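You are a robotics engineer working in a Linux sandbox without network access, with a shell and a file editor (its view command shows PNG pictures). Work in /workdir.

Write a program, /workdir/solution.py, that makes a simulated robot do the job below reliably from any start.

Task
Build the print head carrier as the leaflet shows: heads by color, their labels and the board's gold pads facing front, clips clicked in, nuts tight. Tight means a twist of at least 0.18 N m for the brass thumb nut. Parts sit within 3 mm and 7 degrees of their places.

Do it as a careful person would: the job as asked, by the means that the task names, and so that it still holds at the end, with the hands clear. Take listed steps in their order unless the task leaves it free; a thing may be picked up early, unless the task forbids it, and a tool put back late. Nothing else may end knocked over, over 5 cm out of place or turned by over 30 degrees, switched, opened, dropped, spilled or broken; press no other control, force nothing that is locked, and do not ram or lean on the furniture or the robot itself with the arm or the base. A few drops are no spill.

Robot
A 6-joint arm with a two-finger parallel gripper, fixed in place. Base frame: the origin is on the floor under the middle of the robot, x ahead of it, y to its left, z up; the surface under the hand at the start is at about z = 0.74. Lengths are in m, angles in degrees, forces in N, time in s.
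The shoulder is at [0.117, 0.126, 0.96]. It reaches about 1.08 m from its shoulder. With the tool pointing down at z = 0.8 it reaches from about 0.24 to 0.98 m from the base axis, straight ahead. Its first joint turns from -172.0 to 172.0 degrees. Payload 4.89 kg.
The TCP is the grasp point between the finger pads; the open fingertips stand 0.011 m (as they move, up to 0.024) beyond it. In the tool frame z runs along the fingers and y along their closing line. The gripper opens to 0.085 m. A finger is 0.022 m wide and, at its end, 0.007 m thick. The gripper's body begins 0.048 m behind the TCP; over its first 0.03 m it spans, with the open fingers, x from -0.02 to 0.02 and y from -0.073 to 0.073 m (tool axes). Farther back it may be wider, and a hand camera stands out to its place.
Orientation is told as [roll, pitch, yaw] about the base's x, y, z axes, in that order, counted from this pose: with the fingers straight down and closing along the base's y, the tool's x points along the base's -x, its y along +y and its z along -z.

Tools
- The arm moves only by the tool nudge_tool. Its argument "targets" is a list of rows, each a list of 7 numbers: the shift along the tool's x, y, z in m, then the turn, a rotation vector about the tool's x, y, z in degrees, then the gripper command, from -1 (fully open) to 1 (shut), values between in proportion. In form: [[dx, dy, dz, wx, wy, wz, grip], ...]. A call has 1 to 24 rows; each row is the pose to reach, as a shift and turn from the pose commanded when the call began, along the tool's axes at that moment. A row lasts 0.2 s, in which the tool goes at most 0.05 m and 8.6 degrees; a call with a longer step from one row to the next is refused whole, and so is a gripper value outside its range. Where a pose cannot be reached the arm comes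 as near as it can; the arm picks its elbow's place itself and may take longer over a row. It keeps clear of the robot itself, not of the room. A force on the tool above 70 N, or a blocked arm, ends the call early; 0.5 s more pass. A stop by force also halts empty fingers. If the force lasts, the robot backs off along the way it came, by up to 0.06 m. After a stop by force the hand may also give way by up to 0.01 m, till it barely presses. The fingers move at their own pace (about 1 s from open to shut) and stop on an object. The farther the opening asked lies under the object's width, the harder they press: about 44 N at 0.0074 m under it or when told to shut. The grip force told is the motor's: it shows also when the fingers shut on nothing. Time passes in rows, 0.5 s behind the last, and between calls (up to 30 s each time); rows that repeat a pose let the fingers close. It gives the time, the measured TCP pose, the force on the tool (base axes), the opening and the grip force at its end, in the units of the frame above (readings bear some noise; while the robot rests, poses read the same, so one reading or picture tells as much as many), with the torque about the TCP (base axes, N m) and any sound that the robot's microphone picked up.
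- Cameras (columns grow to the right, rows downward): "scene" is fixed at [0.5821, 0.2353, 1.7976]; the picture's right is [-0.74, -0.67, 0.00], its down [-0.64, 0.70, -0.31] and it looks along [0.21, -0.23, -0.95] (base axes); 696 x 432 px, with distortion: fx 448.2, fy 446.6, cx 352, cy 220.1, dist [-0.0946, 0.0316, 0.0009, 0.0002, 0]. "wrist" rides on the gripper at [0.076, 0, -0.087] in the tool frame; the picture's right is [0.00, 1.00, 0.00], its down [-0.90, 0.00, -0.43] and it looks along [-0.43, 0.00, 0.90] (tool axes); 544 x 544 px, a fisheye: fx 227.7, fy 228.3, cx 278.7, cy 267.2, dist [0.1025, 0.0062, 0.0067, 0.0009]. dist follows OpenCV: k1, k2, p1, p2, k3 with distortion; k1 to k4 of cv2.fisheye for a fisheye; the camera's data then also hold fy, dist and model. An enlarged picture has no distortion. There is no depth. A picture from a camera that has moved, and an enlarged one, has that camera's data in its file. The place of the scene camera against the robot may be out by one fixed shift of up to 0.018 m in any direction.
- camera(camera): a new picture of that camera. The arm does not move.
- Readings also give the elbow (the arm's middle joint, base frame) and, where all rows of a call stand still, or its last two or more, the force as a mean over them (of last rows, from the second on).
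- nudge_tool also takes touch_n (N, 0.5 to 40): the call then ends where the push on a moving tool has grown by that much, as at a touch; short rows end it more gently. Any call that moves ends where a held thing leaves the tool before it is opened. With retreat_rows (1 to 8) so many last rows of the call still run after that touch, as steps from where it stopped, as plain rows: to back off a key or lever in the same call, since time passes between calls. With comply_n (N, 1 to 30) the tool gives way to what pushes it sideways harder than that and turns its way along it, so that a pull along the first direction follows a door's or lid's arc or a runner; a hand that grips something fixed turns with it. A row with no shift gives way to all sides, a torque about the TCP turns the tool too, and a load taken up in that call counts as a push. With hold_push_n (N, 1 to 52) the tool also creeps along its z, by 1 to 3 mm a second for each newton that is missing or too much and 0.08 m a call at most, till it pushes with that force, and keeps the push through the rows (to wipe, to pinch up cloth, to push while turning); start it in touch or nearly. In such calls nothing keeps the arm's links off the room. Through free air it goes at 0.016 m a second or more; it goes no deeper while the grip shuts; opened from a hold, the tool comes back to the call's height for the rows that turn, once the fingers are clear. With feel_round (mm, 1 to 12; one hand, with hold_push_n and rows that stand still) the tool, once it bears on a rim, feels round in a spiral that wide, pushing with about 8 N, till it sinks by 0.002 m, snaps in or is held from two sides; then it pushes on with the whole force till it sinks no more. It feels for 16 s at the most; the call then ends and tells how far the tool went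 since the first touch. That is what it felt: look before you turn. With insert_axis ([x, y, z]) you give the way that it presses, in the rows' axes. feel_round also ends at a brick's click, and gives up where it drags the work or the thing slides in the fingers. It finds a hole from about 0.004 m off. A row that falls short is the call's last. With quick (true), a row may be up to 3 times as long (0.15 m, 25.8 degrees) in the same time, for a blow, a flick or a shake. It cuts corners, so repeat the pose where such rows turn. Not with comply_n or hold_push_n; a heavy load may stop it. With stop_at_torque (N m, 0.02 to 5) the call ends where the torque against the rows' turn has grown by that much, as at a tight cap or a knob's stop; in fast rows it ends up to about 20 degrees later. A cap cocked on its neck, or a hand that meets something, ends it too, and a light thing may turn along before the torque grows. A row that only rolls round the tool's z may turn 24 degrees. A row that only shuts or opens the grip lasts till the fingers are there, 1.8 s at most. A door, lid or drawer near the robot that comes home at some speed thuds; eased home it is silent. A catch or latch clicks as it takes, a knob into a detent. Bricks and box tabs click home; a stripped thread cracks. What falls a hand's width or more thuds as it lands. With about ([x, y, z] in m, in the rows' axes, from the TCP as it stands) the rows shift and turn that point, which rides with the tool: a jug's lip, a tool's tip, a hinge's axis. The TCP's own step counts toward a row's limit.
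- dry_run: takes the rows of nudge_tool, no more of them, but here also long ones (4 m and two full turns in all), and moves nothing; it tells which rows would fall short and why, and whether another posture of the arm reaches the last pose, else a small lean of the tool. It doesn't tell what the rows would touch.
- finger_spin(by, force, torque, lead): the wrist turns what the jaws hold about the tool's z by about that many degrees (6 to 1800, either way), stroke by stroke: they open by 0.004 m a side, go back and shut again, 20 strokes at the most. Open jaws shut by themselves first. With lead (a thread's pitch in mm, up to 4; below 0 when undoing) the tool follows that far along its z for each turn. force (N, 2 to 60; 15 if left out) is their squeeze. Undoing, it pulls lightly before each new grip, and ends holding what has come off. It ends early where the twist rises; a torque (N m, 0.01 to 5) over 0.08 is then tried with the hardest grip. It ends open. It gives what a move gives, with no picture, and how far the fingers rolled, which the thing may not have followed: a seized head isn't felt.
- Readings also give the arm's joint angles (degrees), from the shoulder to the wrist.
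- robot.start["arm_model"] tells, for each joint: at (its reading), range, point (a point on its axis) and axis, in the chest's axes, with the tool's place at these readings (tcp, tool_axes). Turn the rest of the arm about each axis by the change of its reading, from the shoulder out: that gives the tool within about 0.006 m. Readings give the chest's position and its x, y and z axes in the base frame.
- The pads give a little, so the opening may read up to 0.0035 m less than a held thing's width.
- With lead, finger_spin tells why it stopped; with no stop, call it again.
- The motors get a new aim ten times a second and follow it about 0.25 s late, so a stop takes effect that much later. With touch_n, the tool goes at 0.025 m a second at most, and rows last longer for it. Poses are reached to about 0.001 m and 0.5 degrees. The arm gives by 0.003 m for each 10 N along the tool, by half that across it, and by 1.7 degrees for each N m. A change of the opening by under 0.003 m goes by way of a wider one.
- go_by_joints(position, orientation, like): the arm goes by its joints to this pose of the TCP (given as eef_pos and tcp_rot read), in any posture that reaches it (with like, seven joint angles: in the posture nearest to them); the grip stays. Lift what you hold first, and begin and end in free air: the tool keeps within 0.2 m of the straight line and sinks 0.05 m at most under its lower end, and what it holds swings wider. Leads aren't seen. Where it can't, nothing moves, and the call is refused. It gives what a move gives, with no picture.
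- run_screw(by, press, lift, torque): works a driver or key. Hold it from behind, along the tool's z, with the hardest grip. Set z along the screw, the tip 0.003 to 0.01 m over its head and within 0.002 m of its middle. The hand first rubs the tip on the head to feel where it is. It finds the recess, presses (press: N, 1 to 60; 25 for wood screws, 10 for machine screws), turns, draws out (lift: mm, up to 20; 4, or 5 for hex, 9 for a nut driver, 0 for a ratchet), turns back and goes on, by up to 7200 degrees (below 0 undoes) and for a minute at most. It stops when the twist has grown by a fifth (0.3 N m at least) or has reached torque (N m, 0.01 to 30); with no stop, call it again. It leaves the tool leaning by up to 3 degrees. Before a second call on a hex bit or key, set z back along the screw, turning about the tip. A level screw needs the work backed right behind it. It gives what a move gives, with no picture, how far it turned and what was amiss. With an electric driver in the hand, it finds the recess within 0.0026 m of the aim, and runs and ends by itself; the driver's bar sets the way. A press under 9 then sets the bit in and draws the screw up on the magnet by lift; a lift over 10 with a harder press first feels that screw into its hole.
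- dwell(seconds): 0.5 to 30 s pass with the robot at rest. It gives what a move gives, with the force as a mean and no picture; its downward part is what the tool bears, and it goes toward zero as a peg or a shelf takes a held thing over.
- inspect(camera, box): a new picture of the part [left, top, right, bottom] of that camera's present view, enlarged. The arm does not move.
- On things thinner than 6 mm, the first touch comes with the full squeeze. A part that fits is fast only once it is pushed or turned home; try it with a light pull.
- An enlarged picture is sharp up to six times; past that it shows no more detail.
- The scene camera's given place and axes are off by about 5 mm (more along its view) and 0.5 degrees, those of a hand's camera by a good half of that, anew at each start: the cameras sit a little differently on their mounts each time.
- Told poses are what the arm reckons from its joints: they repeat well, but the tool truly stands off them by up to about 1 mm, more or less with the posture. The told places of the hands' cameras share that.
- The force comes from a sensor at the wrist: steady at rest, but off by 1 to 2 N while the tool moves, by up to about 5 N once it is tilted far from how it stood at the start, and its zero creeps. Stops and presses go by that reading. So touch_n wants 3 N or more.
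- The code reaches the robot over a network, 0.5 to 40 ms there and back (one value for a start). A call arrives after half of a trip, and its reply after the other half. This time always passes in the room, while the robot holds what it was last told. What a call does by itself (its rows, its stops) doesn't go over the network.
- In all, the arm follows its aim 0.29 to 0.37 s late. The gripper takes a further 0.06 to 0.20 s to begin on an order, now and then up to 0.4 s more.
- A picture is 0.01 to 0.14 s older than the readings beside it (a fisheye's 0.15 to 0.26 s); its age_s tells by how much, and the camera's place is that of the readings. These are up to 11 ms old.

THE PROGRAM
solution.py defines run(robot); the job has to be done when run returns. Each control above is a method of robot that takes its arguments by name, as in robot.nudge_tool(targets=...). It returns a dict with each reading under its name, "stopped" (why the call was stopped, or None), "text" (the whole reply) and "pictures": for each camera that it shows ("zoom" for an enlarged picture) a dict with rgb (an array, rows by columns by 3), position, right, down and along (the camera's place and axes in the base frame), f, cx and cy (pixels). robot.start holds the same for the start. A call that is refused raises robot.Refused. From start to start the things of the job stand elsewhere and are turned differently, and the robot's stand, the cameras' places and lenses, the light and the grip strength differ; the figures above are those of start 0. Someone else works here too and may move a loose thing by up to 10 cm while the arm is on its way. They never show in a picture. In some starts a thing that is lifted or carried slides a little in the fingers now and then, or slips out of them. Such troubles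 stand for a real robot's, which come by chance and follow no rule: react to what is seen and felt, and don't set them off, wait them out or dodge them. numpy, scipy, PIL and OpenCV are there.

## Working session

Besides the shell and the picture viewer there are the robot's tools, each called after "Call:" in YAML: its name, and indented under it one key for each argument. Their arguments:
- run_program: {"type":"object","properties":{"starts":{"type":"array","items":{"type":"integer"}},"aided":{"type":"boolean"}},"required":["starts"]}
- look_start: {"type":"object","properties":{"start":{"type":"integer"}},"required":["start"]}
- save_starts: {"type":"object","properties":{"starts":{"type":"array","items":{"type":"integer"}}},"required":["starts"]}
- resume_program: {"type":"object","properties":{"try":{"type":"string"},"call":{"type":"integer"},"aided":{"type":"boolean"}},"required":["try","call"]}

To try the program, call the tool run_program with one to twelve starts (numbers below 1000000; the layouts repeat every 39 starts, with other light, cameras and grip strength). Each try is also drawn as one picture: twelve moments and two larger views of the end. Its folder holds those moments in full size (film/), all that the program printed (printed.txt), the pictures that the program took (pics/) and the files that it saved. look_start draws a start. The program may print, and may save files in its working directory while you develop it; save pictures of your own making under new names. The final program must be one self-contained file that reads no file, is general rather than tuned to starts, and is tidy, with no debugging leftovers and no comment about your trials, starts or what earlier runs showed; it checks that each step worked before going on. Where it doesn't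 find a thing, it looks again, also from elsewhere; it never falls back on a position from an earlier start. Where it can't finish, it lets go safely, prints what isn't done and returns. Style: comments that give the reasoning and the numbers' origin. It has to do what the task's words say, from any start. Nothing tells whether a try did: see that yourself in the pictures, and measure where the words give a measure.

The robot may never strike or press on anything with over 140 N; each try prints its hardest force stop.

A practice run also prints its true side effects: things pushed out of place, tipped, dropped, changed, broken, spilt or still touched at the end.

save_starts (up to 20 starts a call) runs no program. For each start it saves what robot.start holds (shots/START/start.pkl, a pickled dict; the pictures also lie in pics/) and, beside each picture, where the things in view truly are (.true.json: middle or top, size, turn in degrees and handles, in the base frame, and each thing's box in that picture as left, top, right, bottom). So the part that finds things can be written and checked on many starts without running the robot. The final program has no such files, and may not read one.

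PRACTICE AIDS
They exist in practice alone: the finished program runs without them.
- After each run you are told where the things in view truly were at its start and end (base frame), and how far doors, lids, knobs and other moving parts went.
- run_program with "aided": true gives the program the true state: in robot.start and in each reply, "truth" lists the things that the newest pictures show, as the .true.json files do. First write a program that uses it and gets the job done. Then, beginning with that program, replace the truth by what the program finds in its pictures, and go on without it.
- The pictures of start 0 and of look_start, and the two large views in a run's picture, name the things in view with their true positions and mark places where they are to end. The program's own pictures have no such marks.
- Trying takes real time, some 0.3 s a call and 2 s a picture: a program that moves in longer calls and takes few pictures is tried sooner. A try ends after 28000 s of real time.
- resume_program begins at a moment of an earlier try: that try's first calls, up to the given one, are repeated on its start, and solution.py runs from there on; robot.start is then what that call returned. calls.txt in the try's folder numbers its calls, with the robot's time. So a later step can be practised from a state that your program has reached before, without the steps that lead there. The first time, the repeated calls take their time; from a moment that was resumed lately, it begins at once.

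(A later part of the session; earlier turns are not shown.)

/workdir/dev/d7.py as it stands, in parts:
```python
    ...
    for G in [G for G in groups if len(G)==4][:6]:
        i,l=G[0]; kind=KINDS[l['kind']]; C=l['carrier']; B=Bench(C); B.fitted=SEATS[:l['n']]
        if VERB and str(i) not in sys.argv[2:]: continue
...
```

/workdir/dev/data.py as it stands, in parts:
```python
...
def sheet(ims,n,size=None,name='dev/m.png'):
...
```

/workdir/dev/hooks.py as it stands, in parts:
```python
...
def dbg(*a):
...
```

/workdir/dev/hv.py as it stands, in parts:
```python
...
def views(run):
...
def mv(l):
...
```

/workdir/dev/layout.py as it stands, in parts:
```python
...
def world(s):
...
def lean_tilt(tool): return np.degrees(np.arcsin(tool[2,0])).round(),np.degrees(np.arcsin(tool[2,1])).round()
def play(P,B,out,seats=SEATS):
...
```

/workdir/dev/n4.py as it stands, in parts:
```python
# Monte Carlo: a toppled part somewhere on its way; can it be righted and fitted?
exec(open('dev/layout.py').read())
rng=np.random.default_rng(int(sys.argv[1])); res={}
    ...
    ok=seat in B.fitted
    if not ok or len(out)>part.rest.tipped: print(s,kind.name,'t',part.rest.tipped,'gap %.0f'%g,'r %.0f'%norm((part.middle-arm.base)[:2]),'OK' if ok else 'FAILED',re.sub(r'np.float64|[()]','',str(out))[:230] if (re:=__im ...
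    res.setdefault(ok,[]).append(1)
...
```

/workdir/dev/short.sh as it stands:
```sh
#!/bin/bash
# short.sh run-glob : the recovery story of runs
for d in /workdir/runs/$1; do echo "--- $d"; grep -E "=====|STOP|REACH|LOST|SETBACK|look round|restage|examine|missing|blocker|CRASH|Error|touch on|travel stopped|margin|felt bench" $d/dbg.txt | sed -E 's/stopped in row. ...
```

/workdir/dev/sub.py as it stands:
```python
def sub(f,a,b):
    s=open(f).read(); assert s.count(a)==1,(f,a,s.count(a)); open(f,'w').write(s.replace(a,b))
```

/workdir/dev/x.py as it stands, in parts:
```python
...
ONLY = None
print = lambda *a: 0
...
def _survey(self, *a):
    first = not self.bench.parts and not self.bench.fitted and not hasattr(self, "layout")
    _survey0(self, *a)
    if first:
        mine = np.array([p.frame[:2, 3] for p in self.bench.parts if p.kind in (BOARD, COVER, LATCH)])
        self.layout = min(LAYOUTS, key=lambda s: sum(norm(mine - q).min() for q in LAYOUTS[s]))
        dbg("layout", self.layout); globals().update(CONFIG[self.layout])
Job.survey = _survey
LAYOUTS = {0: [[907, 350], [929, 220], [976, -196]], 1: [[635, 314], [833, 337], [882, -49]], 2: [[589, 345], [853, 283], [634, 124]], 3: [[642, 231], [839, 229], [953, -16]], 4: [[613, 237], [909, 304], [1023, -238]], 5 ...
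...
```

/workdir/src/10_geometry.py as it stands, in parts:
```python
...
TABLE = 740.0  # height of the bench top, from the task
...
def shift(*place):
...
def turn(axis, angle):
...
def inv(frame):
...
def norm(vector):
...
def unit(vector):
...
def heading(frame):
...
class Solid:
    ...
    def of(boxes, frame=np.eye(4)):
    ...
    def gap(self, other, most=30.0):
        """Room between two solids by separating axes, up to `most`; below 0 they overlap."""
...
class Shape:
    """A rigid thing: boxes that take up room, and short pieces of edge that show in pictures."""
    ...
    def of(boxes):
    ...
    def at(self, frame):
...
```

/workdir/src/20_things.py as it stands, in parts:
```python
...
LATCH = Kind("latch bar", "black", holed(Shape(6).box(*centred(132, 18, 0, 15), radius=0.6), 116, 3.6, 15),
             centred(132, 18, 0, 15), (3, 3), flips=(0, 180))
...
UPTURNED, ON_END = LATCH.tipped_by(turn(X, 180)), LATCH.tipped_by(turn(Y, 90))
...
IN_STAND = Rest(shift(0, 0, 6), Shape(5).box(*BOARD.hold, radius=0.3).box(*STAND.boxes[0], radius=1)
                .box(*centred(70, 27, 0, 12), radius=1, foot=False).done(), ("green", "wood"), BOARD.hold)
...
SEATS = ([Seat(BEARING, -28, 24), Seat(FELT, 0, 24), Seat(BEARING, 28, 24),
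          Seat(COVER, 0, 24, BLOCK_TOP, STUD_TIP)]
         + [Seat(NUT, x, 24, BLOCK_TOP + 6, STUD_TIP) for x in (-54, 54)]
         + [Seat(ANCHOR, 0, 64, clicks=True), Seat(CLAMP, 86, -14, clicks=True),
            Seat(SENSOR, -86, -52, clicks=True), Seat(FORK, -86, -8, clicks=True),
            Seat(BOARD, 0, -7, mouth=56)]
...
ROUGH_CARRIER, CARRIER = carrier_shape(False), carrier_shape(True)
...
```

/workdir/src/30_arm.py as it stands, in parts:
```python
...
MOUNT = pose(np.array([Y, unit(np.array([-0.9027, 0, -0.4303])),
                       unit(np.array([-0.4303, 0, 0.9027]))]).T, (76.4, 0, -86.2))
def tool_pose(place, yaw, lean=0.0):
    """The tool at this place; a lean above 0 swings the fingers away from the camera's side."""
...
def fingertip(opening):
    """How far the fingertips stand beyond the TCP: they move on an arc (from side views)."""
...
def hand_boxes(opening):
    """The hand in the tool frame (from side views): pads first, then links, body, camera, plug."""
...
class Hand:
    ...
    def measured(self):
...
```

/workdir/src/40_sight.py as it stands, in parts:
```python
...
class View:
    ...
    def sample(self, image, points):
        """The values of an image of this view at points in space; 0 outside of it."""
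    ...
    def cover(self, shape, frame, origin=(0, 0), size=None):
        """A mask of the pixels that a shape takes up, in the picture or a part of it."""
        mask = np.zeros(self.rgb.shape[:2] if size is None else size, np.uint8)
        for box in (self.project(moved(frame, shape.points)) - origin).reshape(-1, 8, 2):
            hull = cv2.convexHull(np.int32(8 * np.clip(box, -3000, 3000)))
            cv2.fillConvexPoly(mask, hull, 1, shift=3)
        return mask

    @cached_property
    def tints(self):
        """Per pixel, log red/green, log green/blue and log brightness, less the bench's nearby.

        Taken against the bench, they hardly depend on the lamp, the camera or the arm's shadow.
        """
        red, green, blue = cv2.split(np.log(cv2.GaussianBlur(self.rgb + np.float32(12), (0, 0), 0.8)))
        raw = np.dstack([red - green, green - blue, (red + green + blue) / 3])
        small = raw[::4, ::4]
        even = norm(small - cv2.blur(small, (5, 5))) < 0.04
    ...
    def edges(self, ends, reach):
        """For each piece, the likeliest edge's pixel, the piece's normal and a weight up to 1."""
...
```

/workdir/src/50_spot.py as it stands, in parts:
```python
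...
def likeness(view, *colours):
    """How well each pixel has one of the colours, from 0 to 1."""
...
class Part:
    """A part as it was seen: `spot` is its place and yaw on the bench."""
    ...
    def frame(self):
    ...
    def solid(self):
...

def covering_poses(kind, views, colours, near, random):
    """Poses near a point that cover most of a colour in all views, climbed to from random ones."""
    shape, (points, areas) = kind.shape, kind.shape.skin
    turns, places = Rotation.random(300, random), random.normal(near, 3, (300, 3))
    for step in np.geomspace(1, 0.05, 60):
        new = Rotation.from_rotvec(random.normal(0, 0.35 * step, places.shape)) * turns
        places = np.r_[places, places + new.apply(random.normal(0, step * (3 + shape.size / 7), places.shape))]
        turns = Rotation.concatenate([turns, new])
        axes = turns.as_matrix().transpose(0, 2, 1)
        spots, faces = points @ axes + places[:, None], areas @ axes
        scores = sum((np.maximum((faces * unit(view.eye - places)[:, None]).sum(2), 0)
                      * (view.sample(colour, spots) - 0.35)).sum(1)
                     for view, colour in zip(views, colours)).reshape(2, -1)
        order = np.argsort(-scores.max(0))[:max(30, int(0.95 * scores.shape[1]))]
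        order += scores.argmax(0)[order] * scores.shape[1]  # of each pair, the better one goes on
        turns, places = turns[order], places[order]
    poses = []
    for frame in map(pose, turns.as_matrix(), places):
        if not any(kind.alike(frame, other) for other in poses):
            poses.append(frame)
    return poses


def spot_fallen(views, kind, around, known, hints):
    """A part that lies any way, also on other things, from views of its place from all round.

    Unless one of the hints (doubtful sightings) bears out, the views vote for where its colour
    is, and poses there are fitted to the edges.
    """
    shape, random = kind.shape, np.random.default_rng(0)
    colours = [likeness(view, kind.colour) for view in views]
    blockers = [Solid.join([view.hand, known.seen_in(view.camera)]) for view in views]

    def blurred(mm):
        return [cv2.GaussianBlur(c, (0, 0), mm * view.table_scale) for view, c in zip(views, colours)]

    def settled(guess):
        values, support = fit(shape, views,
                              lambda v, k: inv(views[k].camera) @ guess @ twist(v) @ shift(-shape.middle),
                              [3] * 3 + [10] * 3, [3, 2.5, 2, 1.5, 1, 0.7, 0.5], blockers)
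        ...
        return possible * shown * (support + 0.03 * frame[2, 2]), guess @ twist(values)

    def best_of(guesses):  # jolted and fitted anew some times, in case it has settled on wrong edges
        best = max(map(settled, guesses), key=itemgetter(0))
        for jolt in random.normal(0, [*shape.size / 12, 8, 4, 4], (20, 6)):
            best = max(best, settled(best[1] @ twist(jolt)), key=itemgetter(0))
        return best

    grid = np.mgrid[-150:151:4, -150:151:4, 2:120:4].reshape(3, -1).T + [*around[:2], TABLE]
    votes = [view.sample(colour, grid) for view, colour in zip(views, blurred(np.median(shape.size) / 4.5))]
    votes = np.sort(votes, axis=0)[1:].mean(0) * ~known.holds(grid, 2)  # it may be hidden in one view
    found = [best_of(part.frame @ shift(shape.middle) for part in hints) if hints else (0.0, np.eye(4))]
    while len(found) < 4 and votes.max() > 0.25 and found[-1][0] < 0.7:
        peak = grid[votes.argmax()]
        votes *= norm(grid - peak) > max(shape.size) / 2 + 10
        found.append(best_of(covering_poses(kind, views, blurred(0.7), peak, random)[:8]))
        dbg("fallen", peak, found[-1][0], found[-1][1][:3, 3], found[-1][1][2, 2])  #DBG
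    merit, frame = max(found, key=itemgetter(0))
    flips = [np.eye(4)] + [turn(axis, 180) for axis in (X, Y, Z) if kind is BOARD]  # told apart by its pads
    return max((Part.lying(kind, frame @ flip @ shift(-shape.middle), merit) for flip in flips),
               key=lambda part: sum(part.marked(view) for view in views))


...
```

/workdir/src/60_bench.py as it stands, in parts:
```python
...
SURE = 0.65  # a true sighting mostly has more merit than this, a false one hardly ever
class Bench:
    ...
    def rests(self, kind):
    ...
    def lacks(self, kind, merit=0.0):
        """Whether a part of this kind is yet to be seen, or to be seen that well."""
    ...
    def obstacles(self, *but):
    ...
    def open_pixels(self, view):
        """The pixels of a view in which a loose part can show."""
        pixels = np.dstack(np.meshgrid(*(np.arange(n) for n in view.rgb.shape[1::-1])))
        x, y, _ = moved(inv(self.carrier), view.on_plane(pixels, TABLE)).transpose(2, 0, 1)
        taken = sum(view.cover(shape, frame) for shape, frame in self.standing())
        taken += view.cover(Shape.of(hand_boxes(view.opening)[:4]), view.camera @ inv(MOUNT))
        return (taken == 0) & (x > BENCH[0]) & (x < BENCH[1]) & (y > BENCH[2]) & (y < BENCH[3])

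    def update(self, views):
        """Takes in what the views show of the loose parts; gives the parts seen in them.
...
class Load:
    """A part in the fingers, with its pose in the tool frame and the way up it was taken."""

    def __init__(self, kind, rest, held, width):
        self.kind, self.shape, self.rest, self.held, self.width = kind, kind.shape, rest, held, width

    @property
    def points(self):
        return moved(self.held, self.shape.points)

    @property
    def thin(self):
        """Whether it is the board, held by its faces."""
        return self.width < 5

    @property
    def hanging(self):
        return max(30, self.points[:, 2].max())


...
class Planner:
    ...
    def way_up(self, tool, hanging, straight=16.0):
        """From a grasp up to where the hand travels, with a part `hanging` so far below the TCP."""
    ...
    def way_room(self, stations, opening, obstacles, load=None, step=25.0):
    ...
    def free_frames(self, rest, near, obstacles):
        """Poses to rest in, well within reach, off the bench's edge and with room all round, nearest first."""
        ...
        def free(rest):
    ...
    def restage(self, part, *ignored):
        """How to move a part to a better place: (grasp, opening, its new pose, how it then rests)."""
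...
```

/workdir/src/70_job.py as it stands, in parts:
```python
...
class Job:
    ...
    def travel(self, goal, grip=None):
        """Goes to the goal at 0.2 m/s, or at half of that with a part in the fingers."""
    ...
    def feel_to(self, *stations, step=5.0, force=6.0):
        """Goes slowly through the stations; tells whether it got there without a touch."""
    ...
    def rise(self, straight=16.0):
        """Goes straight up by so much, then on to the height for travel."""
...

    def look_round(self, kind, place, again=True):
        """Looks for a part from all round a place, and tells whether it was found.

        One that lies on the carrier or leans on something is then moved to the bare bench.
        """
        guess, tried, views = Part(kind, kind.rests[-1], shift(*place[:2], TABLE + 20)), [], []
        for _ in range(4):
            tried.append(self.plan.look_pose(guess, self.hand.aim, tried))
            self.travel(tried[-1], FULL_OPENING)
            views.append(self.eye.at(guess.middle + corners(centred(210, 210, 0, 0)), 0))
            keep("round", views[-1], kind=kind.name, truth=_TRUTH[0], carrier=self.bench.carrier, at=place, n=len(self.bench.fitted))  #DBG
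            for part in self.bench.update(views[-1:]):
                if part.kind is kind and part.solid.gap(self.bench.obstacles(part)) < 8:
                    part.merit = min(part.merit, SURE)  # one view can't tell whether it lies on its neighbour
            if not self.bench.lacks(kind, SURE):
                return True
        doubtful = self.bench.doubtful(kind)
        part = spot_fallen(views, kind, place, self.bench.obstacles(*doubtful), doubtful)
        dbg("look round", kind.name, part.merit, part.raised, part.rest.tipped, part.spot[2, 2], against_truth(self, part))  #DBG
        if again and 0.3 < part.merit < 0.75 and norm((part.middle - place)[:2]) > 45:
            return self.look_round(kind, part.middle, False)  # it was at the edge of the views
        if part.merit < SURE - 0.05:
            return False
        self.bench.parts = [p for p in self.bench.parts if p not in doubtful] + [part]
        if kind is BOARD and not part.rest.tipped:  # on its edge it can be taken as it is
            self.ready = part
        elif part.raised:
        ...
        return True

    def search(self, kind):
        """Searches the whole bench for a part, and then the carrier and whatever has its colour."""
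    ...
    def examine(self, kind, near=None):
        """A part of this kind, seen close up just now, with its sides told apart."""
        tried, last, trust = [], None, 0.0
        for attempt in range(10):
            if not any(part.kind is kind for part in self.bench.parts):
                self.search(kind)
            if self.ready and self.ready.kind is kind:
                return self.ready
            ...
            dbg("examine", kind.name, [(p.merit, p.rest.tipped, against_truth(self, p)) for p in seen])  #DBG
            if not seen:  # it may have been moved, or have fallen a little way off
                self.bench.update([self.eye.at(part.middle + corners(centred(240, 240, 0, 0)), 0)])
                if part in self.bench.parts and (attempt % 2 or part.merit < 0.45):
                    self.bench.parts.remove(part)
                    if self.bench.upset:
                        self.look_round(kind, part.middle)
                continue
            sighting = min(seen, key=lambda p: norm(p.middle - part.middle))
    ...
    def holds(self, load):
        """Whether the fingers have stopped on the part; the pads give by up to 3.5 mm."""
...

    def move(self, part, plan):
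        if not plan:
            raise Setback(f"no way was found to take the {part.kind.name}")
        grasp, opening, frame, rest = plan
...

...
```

```bash
cd /workdir; python3 - <<'E'
exec(open('/workdir/dev/sub.py').read())
f='/workdir/src/70_job.py'
sub(f,'''    def look_round(self, kind, place, again=True):
        """Looks for a part from all round a place, and tells whether it was found.

''','''    def look_round(self, kind, place, wary=False, again=True):
        """Looks for a part from all round a place, and tells whether it was found.

        Unless `wary`, one good sighting on the bare bench is enough.
''')
sub(f,'''                if part.kind is kind and part.solid.gap(self.bench.obstacles(part)) < 8:''',
'''                if part.kind is kind and (wary or part.solid.gap(self.bench.obstacles(part)) < 8):''')
sub(f,'''            if not self.bench.lacks(kind, SURE):
                return True
''','''            if not wary and not self.bench.lacks(kind, SURE):
                return True
''')
sub(f,"self.look_round(kind, part.middle, False)","self.look_round(kind, part.middle, wary, False)")
sub(f,'''        tried, last, trust = [], None, 0.0
        for attempt in range(10):
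            if not any(part.kind is kind for part in self.bench.parts):
                self.search(kind)
''','''        tried, last, trust, searches = [], None, 0.0, 0
        for attempt in range(10):
            if searches < 2 and not any(part.kind is kind for part in self.bench.parts):
                searches += 1
                self.search(kind)
''')
sub(f,'''            if not seen:  # it may have been moved, or have fallen a little way off
''','''            if not seen:  # it may have been moved, or lie on something
''')
sub(f,'''                    self.bench.parts.remove(part)
                    if self.bench.upset:
                        self.look_round(kind, part.middle)
''','''                    self.bench.parts.remove(part)
                if self.bench.upset and (attempt % 2 or self.bench.lacks(kind)):
                    self.look_round(kind, part.middle, wary=True)
''')
E
cat > dev/f5.py <<'E'
exec(open('dev/layout.py').read())
# latch flip plans
rng=np.random.default_rng(0)
for s in range(0,20,2):
    arm,B,P=world(s); B.parts=[]; B.fitted=list(SEATS[:15])
    f=P.free_frames(LATCH.rests[0],B.carrier[:3,3],B.obstacles())[0]
    B.parts.append(Part(LATCH,UPTURNED,f)); out=[]; t0=time.time(); play(P,B,out,SEATS[15:]); print(s,re.sub(r'np.float64|[()]','',str(out)) if (re:=__import__('re')) else 0,round(time.time()-t0))
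E
python3 dev/f5.py
cat > dev/f6.py <<'E'
exec(open('dev/hv.py').read())
ims=[]
def show(run,idx):
    LL=views(run)
    for i in idx:
        v=mv(LL[i]); im=(255*(v.rgb/255.)**0.7).astype(np.uint8)[...,::-1]
        a=likeness(v,'black'); l=np.clip(-v.tints[...,2]/2.5,0,1)
        for x in (im,np.dstack([np.uint8(255*a)]*3),np.dstack([np.uint8(255*l)]*3)): ims.append(cv2.resize(x,(220,220),interpolation=cv2.INTER_AREA))
show('031_start84',[40,41,42,43])
for run in ('022_start40','022_start41'):
    LL=views(run); I=[i for i,l in enumerate(LL) if l['tag']=='drop' and l['kind']=='latch bar'][:2]; show(run,I)
sheet(ims,6)
E
python3 dev/f6.py
```

```text
0 ['bar>-35.0, -0.0 t21 55.0, 0.0 c10', 'bar>45.0, 0.0 t10 -45.0, 0.0 c11'] 2
2 ['bar>35.0, 0.0 t21 -55.0, 0.0 c10', 'bar>45.0, 0.0 t10 -45.0, 0.0 c11'] 2
4 ['bar>35.0, 0.0 t21 -55.0, 0.0 c10', 'bar>45.0, 0.0 t10 -45.0, 0.0 c11'] 3
6 ['bar>35.0, 0.0 t21 -55.0, 0.0 c10', 'bar>45.0, 0.0 t10 -45.0, 0.0 c11'] 2
8 ['bar>35.0, 0.0 t21 -55.0, 0.0 c10', 'bar>45.0, 0.0 t10 -45.0, 0.0 c11'] 3
10 ['bar>35.0, 0.0 t21 -55.0, 0.0 c10', 'bar>45.0, 0.0 t10 -45.0, 0.0 c11'] 2
12 ['bar>35.0, 0.0 t21 -55.0, 0.0 c10', 'bar>45.0, 0.0 t10 -45.0, 0.0 c11'] 2
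14 ['bar>35.0, 0.0 t21 -55.0, 0.0 c10', 'bar>45.0, 0.0 t10 -45.0, 0.0 c11'] 2
16 ['bar>35.0, 0.0 t21 -55.0, 0.0 c10', 'bar>45.0, 0.0 t10 -45.0, 0.0 c11'] 2
18 ['bar>35.0, 0.0 t21 -55.0, 0.0 c10', 'bar>45.0, 0.0 t10 -45.0, 0.0 c11'] 2
```

View /workdir/dev/m.png

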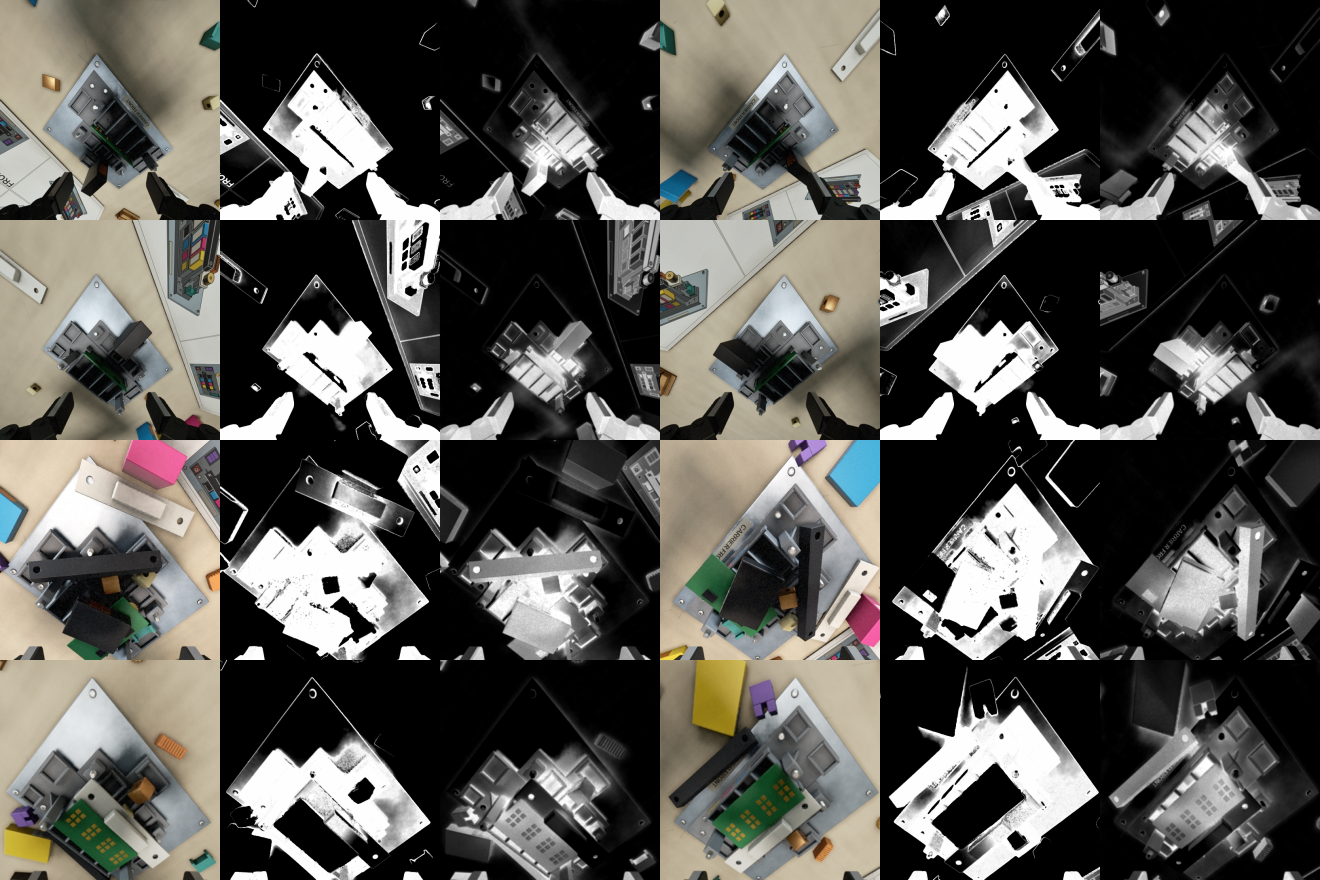

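```bash
cd /workdir; cat > dev/f7.py <<'E'
exec(open('dev/hv.py').read())
ims=[]
def plain(v):
    g=cv2.GaussianBlur(v.tone.mean(2),(0,0),1.2); e=np.hypot(cv2.Sobel(g,-1,1,0),cv2.Sobel(g,-1,0,1))/8
    return e
def show(run,idx):
    LL=views(run)
    for i in idx:
        v=mv(LL[i]); im=(255*(v.rgb/255.)**0.7).astype(np.uint8)[...,::-1]
        a=likeness(v,'black'); e=plain(v); grain=np.median(e); print(grain,np.median(e[a>.9]),v.table_scale)
        l=cv2.erode(a*np.clip(2-e/(2.5*grain),0,1),np.ones((5,5)))
        for x in (im,np.dstack([np.uint8(255*l)]*3)): ims.append(cv2.resize(x,(300,300),interpolation=cv2.INTER_AREA))
show('031_start84',[40,41,42,43])
for run in ('022_start40','022_start41'):
    LL=views(run); I=[i for i,l in enumerate(LL) if l['tag']=='drop' and l['kind']=='latch bar'][:2]; show(run,I)
sheet(ims,4)
E
python3 dev/f7.py
```

```text
0.58978534 2.118639 1.039313416431523
0.5562037 1.9529643 1.043742865020903
0.5514526 2.1035285 1.0388841192221823
0.5151737 1.7001815 1.0388571641440965
0.88839245 1.9760728 1.6879662205662662
0.8251152 1.6158774 1.683983544753128
0.6025215 3.1013455 1.6938557499211169
0.6864755 1.4441884 1.6905563697104273
```

View /workdir/dev/m.png

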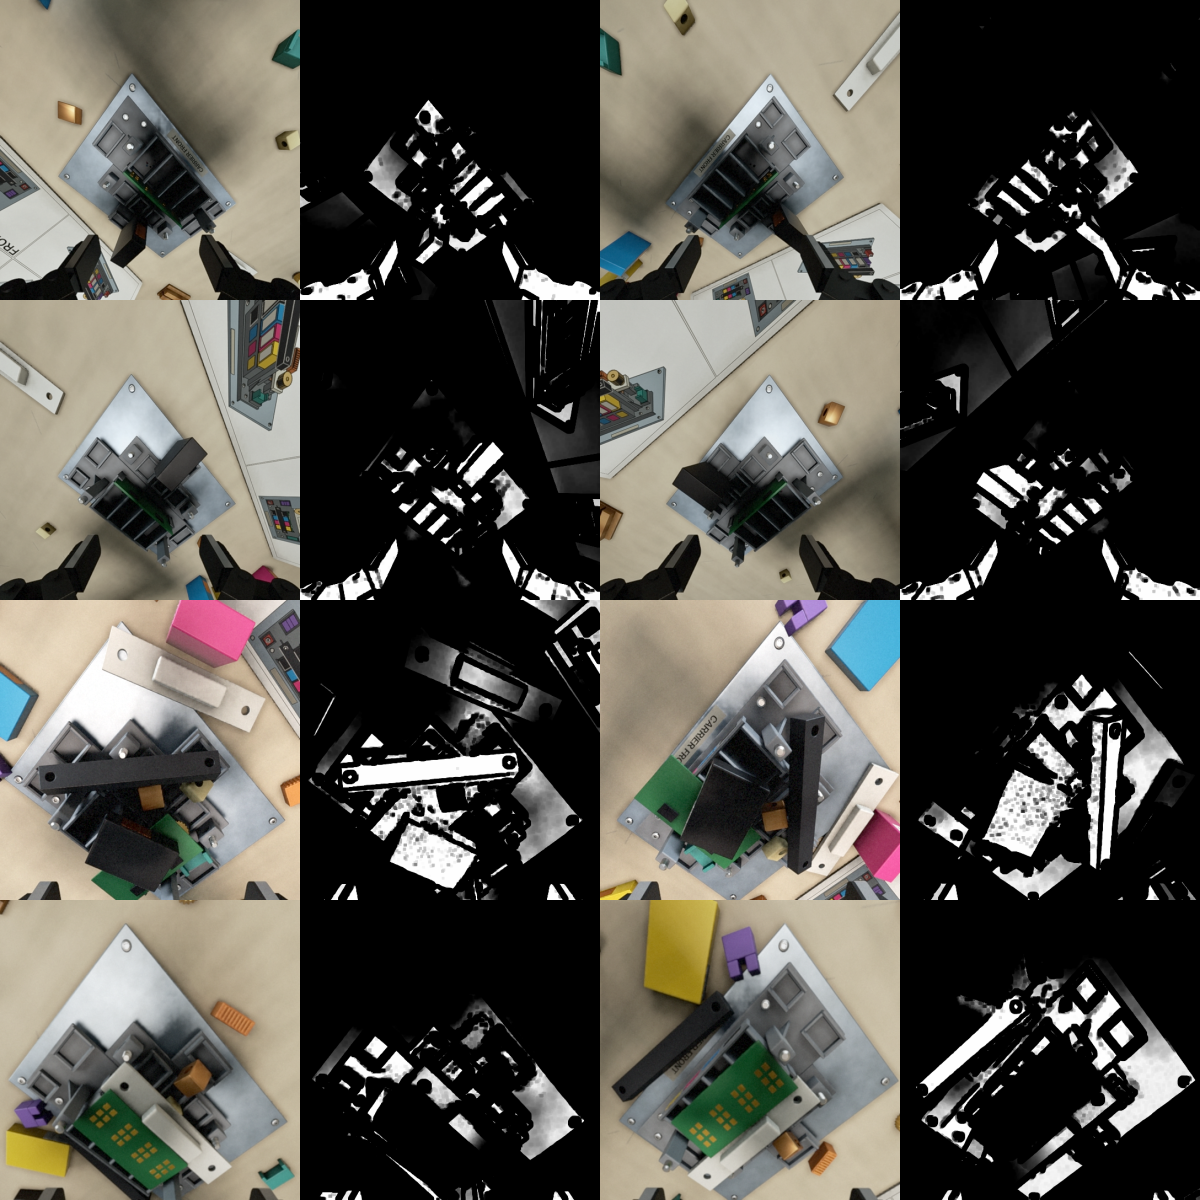

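```bash
cd /workdir; cp src/50_spot.py dev/50_spot.bak; python3 - <<'E'
exec(open('/workdir/dev/sub.py').read())
f='/workdir/src/50_spot.py'
sub(f,'''def covering_poses(kind, views, colours, near, random):
    """Poses near a point that cover most of a colour in all views, climbed to from random ones."""
''','''def plain(view):
    """How free of edges each pixel is, from 0 to 1; most of a picture shows only grain."""
    slope = norm(np.dstack(np.gradient(cv2.GaussianBlur(view.tone.mean(2), (0, 0), 1.2))))
    return cv2.erode(np.clip(2 - slope / (2.5 * np.median(slope)), 0, 1), np.ones((3, 3)))


def covering_poses(kind, views, colours, near, taken, random):
    """Poses near a point that cover most of a colour in all views, climbed to from random ones.

    taken(points) tells which points lie inside of something else.
    """
''')
sub(f,'''        scores = sum((np.maximum((faces * unit(view.eye - places)[:, None]).sum(2), 0)
                      * (view.sample(colour, spots) - 0.35)).sum(1)
''','''        cost = 0.35 + 3 * taken(spots)
        scores = sum((np.maximum((faces * unit(view.eye - places)[:, None]).sum(2), 0)
                      * view.sample(colour, spots) - norm(faces) * cost / 4).sum(1)
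''' if 0 else '''        sunk = (taken(spots) * norm(areas)).sum(1)
        scores = sum((np.maximum((faces * unit(view.eye - places)[:, None]).sum(2), 0)
                      * (view.sample(colour, spots) - 0.35)).sum(1) - sunk / 2
''')
sub(f,'''    colours = [likeness(view, kind.colour) for view in views]
''','''    # The carrier's deck is as dark as the black parts, but it is full of edges.
    colours = [likeness(view, kind.colour) * view.open * (plain(view) if kind.colour == "black" else 1)
               for view in views]
''')
sub(f,'''    grid = np.mgrid[-150:151:4, -150:151:4, 2:120:4].reshape(3, -1).T + [*around[:2], TABLE]
''','''    def taken(points):
        return map_coordinates(filled, np.moveaxis(points - grid[0], -1, 0) / 4, order=0, mode="nearest")

    cells = np.mgrid[-150:151:4, -150:151:4, -2:120:4]
    grid = cells.reshape(3, -1).T + [*around[:2], TABLE]
    filled = np.float32(known.holds(grid) | (grid[:, 2] < TABLE)).reshape(cells.shape[1:])
''')
sub(f,"blurred(0.7), peak, random)","blurred(0.7), peak, taken, random)")
f='/workdir/src/40_sight.py'
sub(f,'''    @cached_property
    def tints(self):''','''    @property
    def open(self):
        """A mask of the pixels that the fingers leave free."""
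        return self.cover(Shape.of(hand_boxes(self.opening)[:4]), self.camera @ inv(MOUNT)) == 0

    @cached_property
    def tints(self):''')
f='/workdir/src/60_bench.py'
sub(f,'''        taken += view.cover(Shape.of(hand_boxes(view.opening)[:4]), view.camera @ inv(MOUNT))
        return (taken == 0) & (x''','''        return view.open & (taken == 0) & (x''')
E
sed -i "s/B.fitted=SEATS\[:l\['n'\]\]/B.fitted=SEATS[:l['n']] if run<'031' else SEATS[10:11] if '84' in run else []/" dev/d7.py
(python3 dev/d2.py 022_start40,022_start41 > /tmp/d2.txt 2>&1 &) ; sed -i 's/\]\[:6\]:/][:8]:/' dev/d7.py; python3 dev/d7.py '031_start84'; sleep 120; cat /tmp/d2.txt
```

```text
031_start84 23 black print head 0.91 [ 0.46 -0.87 -0.88] tilt 2 178 off 102 10.5s [ 0.19 -0.1  -0.17 -0.03]
031_start84 36 black print head 0.29 [240.82 556.37  45.93] tilt 69 178 off 489 5.7s [-0.2  -0.4  -0.14 -0.4 ]
031_start84 40 black print head 0.43 [-9.15 -1.73  9.01] tilt 90 178 off 55 13.1s [-0.2  -0.2  -0.09 -0.15]
031_start84 53 black print head 0.26 [255.6  568.43  33.76] tilt 70 178 off 489 6.2s [-0.16  0.   -0.14  0.  ]
031_start84 57 black print head 0.48 [-9.59 -1.73  9.59] tilt 88 178 off 55 18.1s [-0.35 -0.37 -0.4  -0.39]
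031_start84 70 black print head 0.25 [256.88 571.96  36.9 ] tilt 54 178 off 489 10.6s [-0.4  0.  -0.4  0. ]
031_start84 74 black print head 0.35 [-6.46 -0.91  3.73] tilt 17 178 off 55 13.7s [-0.18 -0.04  0.11 -0.03]
031_start84 79 black print head 0.3 [297.39 645.42   8.33] tilt 62 178 off 489 13.2s [-0.29  0.02  0.   -0.19]
```

```bash
cd /workdir; sleep 45; cat /tmp/d2.txt; python3 dev/d7.py '031_start8[015]' | cut -c1-110
```

```text
022_start40 rod bearing 0.78 [-0.14  0.25 -0.29] tilt 88 90 9.6s
022_start40 oil felt 0.82 [ 0.2   0.27 -0.61] tilt 50 90 5.3s
022_start40 rod bearing 0.83 [-0.07  0.85  0.11] tilt 1 180 6.3s
022_start40 bearing cover 0.84 [ 0.81  1.21 -0.69] tilt 7 7 16.7s
022_start40 brass thumb nut 0.5 [ -74.87 -153.03   29.39] tilt 92 90 4.5s
022_start40 brass thumb nut 0.82 [ 4.26 -0.19  3.27] tilt 140 42 5.1s
022_start40 belt anchor 0.84 [-0.06  0.39 -1.14] tilt 50 49 5.2s
022_start40 cable clamp 0.86 [ 0.16  0.17 -0.61] tilt 25 24 8.0s
022_start40 line sensor absent 0.0
022_start40 encoder fork 0.41 [-1.48 -0.66 -1.18] tilt 94 75 11.6s
022_start40 contact board 0.81 [ 0.09  1.06 -0.03] tilt 89 90 5.2s
022_start40 black print head 0.82 [ 0.14  0.1  -1.01] tilt 93 88 5.2s
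022_start40 cyan print head 0.5 [ 0.36  1.19 -0.6 ] tilt 90 90 11.4s
022_start40 magenta print head 0.45 [0.32 1.09 5.15] tilt 1 0 12.2s
022_start40 yellow print head absent 0.0
022_start40 latch bar 0.24 [-33.92 -14.18  19.39] tilt 46 144 11.5s
022_start41 rod bearing 0.21 [-125.76  259.87   74.64] tilt 87 90 8.6s
022_start41 oil felt 0.88 [0.7  0.82 0.1 ] tilt 2 0 3.5s
022_start41 rod bearing 0.84 [0.98 1.   0.26] tilt 38 52 3.6s
022_start41 bearing cover 0.74 [ 0.69  0.94 -0.52] tilt 2 3 12.6s
022_start41 brass thumb nut 0.42 [-85.5  -96.44  33.2 ] tilt 96 180 3.5s
022_start41 brass thumb nut 0.62 [ 1.36  0.69 -1.54] tilt 91 90 8.8s
022_start41 belt anchor 0.92 [ 1.36  0.12 -0.71] tilt 1 0 3.5s
022_start41 cable clamp 0.31 [1.49 3.97 3.96] tilt 175 90 8.6s
022_start41 line sensor absent 0.3
022_start41 encoder fork 0.71 [0.39 0.64 0.14] tilt 77 77 6.4s
022_start41 contact board 0.77 [ 0.11  0.64 -0.03] tilt 0 0 3.5s
022_start41 black print head absent 0.23
022_start41 cyan print head 0.16 [35.73  2.26 28.36] tilt 36 90 10.5s
022_start41 magenta print head absent 0.0
022_start41 yellow print head 0.52 [ 1.34  1.42 -0.12] tilt 91 90 11.7s
022_start41 latch bar 0.58 [ 0.87  0.49 -1.24] tilt 18 17 10.5s
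031_start80 30 bearing cover 0.31 [173.14  67.16  58.71] tilt 134 9 off 178 11.7s [0. 0. 0. 0.]
031_start80 73 bearing cover 0.26 [148.67  69.71  34.65] tilt 18 9 off 178 10.3s [0. 0. 0. 0.]
031_start81 17 belt anchor 0.77 [0.46 0.64 1.03] tilt 2 0 off 3 3.1s [0.33 0.36 0.36 0.33]
031_start81 29 cable clamp 0.73 [0.23 0.6  0.2 ] tilt 1 0 off 8 3.3s [0.48 0.6  0.6  0.6 ]
031_start81 35 cable clamp 0.66 [-0.49  0.91  0.49] tilt 3 0 off 1 8.6s [0.6  0.6  0.6  0.43]
031_start81 41 cable clamp 0.69 [0.02 0.65 0.03] tilt 1 0 off 1 8.8s [0.6  0.6  0.48 0.27]
031_start81 47 cable clamp 0.69 [0.14 0.72 0.36] tilt 1 0 off 1 8.1s [0.6  0.6  0.48 0.31]
031_start81 53 cable clamp 0.71 [0.03 0.55 0.11] tilt 1 0 off 1 3.3s [0.6  0.6  0.39 0.35]
031_start81 59 cable clamp 0.7 [ 0.12  0.7  -0.06] tilt 1 0 off 1 8.7s [0.6  0.6  0.35 0.39]
031_start81 65 cable clamp 0.75 [0.03 0.79 0.41] tilt 1 0 off 1 3.4s [0.6  0.6  0.6  0.42]
031_start85 17 contact board 0.88 [ 0.54 -1.09  0.14] tilt 91 90 off 32 4.3s [0.6 0.6 0.6 0.6]
031_start85 23 contact board 0.94 [ 0.39 -1.17 -0.16] tilt 90 90 off 1 3.5s [0.6 0.6 0.6 0.6]
031_start85 29 contact board 0.88 [ 0.36 -0.89  0.16] tilt 90 90 off 1 3.5s [0.6  0.44 0.6  0.6 ]
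031_start85 35 contact board 0.93 [ 0.45 -1.12 -0.04] tilt 90 90 off 1 3.4s [0.6 0.6 0.6 0.6]
031_start85 41 contact board 0.75 [ -0.12 -13.92   3.59] tilt 91 90 off 1 3.6s [ 0.1  -0.1  -0.05 -0.06]
031_start85 47 contact board 0.92 [ 0.46 -0.96 -0.47] tilt 90 90 off 1 3.4s [0.6 0.6 0.6 0.6]
031_start85 53 contact board 0.93 [ 0.46 -1.25 -0.29] tilt 91 90 off 1 3.2s [0.6 0.6 0.6 0.6]
031_start85 59 contact board 0.95 [ 0.43 -1.2   0.05] tilt 91 90 off 1 3.5s [0.6 0.6 0.6 0.6]
```

```bash
cd /workdir; grep -vE "pic|bias" runs/031_start85/dbg.txt | tail -22 | cut -c1-140; cat > dev/f8.py <<'E'
exec(open('dev/layout.py').read())
for run,i,s in (('031_start81',29,3),('031_start85',17,7),('031_start84',23,6)):
    LL=views(run); l=LL[i]; kind=KINDS[l['kind']]; arm,B,P=world(s); B.carrier=l['carrier']; B.fixtures=[(CARRIER,B.carrier)]
    B.parts=[p for p in B.parts if p.kind is not kind]
    p=spot_fallen([mv(m) for m in LL[i:i+4]],kind,l['at'],B.obstacles(),[]); B.parts.append(p); t0=time.time()
    m=P.restage(p); print(run,m and (m[0].cost,m[1],lean_tilt(p.frame@m[0].taking)),time.time()-t0)
E
python3 dev/f8.py
```

```text
2182 look round contact board 0.76 True 1 0.96 [ -0.1 -13.85 3.74 -179.85 90. ]
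2182 restage 14.09 60.00 [482.66 179.34 741. ] 1 1 [ 0.27 0.01 -0.96]
2194 felt bench [-0.03 0.75 -4.19] [-1. 0.8 2. ]
2196 gripped 46.00 46.00 11.90 [-1.25 -0.09 2.76 0.11 0.12 -0.15] [-0.7 1.1 1. ]
2216 set down [ 0.22 0.02 -1.79 -0. -0. -0.06] [ 0.1 0.3 -0.1] stopped in row 5: the force on the tool changed by as much as was asked; the 
2228 examine contact board [[0.83 1 [ 1. -0.37 0. 0.22 90. ]]]
2228 oriented [[1 0.83 -0.31] [1 0.83 -0.31] [1 0.83 0.35] [1 0.83 0.02]]
2229 restage 9.09 60.00 [679.35 164.15 799.8 ] 1 1 [ 0. 0. -1.]
2240 felt bench [ 0.12 -0.72 -3.96] [-0.5 1.1 0.3]
2242 gripped 46.00 46.00 12.50 [ 1.72 -0.41 0.96 -0.1 -0. 0.02] [-1.6 0.4 5.5]
2243 in hand A [-0.93 0.15 -0.42 0.02 0.01 -0.06] 1.00
2256 set down [ 0.1 -0.32 0.68 0.02 0.01 0.19] [-0.3 1. 0.9] stopped in row 9: the force on the tool changed by as much as was asked; the co
2259 direct 1.52 54.88
2270 gripped 2.00 2.50 35.80 [-0.58 0.26 -0.19 -0.2 -0.31 0.15] [-1. -3.7 2.2]
2285 in hand B [-0.72 0.17 1.79 0.12 -0.01 -0.1 ] 0.96
2293 seat [0.23 0.33 0.09] 0.91 told-aim [-0.36 0.09 0.23 0.07 0.04 0.02]
2302 down 0 0 off [-0.11 -0.87 0.21] F [-1.3 1.4 0.8] [-0.17 -0.13 0.02] 2.50 stopped in row 14: the force on the tool changed by as much as
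2307 ===== black print head 1105.80
2307 ===== cyan print head 1105.80
2307 ===== magenta print head 1105.80
2307 ===== yellow print head 1105.80
2307 ===== latch bar 1105.80
031_start81 None 3.1400954723358154
031_start85 None 0.16327786445617676
031_start84 (np.float64(0.5050505050505051), np.float64(58.0), (np.float64(-0.0), np.float64(-2.0))) 2.3708341121673584
```

```bash
cd /workdir; python3 - <<'E'
exec(open('/workdir/dev/sub.py').read())
f='/workdir/src/60_bench.py'
s=open(f).read().rstrip('\n')
s+='''

    def dragging(self, part):
        """Where the shut fingertips press on a part, and where they end once they have drawn it out."""
        obstacles, options = self.bench.obstacles(part), []
        plumb = part.middle + np.outer(range(70), Z)
        top = plumb[part.solid.holds(plumb, 0.5)][-1]
        spots = self.free_frames(part.rest, part.middle, obstacles)
        for angle in range(0, 360, 15) if spots else ():
            way = turn(Z, angle)[:3, 0]
            free = next((far for far in range(5, 45, 5)
                         if part.rest.shape.at(shift(far * way + 2 * Z) @ part.frame).gap(obstacles) < -1), 45)
            options.append((free + 15 * way @ unit(spots[0][:3, 3] - part.middle), angle, free * way))
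        for (_, _, way), lean, yaw in itertools.product(sorted(options, reverse=True), (0, 20, 40), range(0, 360, 30)):
            tool = tool_pose(top, yaw, lean) @ shift(0, 0, -fingertip(0))
            if self.way_room([shift(way) @ tool] * 2 + [tool] + self.way_up(tool, 30), 0, obstacles, step=8) > 1.5:
                return tool, way
        return None


'''
open(f,'w').write(s)
f='/workdir/src/70_job.py'
sub(f,'''    def move(self, part, plan):
        if not plan:
''','''    def drag(self, part):
        """Draws a fallen part out of a tight place, by the fingertips' friction on its top."""
        plan = self.plan.dragging(part)
        if plan:
            tool, way = plan
            low, high = self.plan.way_up(tool, 30, 25)
            self.travel(high, 0)
            self.feel_to(low, shift(0, 0, -8) @ tool, step=2, force=5)
            dbg("drag", way, self.hand.measured[:3, 3] - tool[:3, 3], self.hand.force)  #DBG
            self.feel_to(shift(way - Z) @ self.hand.aim, step=3, force=15)
            dbg("dragged", self.hand.measured[:3, 3] - tool[:3, 3], self.hand.force)  #DBG
            self.rise()
            self.bench.parts.remove(part)
            self.fallen = part.kind, part.middle + way

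    def move(self, part, plan):
        if not plan:
            if self.bench.upset and part.rest is not IN_STAND:
                self.drag(part)
''')
E
tail -c 200 src/50_spot.py | od -c | tail -3; cat >> dev/f8.py <<'E'
    t0=time.time(); d=P.dragging(p); print('drag',d and (lean_tilt(d[0]),heading(d[0]),B.carrier[:3,:3].T@d[1]),time.time()-t0)
E
python3 dev/f8.py
```

```text
0000260   t   ,       0   )  \n                   r   e   t   u   r   n
0000300       b   e   s   t  \n  \n  \n
0000310
031_start81 None 3.2208690643310547
drag ((np.float64(-40.0), np.float64(0.0)), np.float64(-90.00000000000001), array([11.61, 43.48,  0.  ])) 0.1692659854888916
031_start85 None 0.19267487525939941
drag ((np.float64(0.0), np.float64(0.0)), np.float64(180.0), array([ 10.02, -17.31,   0.  ])) 0.08041810989379883
031_start84 (np.float64(0.5050505050505051), np.float64(58.0), (np.float64(-0.0), np.float64(-2.0))) 2.3112008571624756
drag ((np.float64(0.0), np.float64(0.0)), np.float64(180.0), array([-11.57, -43.49,   0.  ])) 0.1314716339111328
```

```bash
cd /workdir; python3 - <<'E'
exec(open('/workdir/dev/sub.py').read())
sub('/workdir/src/70_job.py','''            self.fallen = part.kind, part.middle + way
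''','''            self.ready, self.fallen = None, (part.kind, part.middle + way)
''')
sub('/workdir/dev/drop2.py','''globals().update(CONFIG[self.layout])
''','''globals().update(CONFIG.get(self.layout, dict(DROP=lambda seat: None)))
        if FLIP: self.top, self.bench.upset = -Z, True
FLIP = False
''')
E
sed -i 's/LOST|SETBACK/LOST|drag|SETBACK/' dev/short.sh
(cat dev/drop2.py dev/layouts.txt; cat <<'E'
LIMIT = 2400
def C(only, where, tumble=False, skip=(), **kw): return dict(ONLY=only, TUMBLE=tumble, DROP=lambda seat: None if SEATS.index(seat) in skip else where, **kw)
CONFIG = {0: C([15], None, FLIP=True), 7: C([15], 'free', True), 
          3: C([3, 6, 7, 8, 9], 'seat', skip=[3]), 11: C([3, 7, 8, 9], 'seat', skip=[3]),
          4: C([3, 10], 'seat', skip=[3]), 6: C([3, 10, 11, 12], 'seat', skip=[3, 10]),
          1: C([0, 1, 2, 3], 'seat'), 2: C([3, 15], 'bench', True)}
E
) > dev/x.py; dev/build.sh dev dev/x.py
```

```text
2134 solution.py
```

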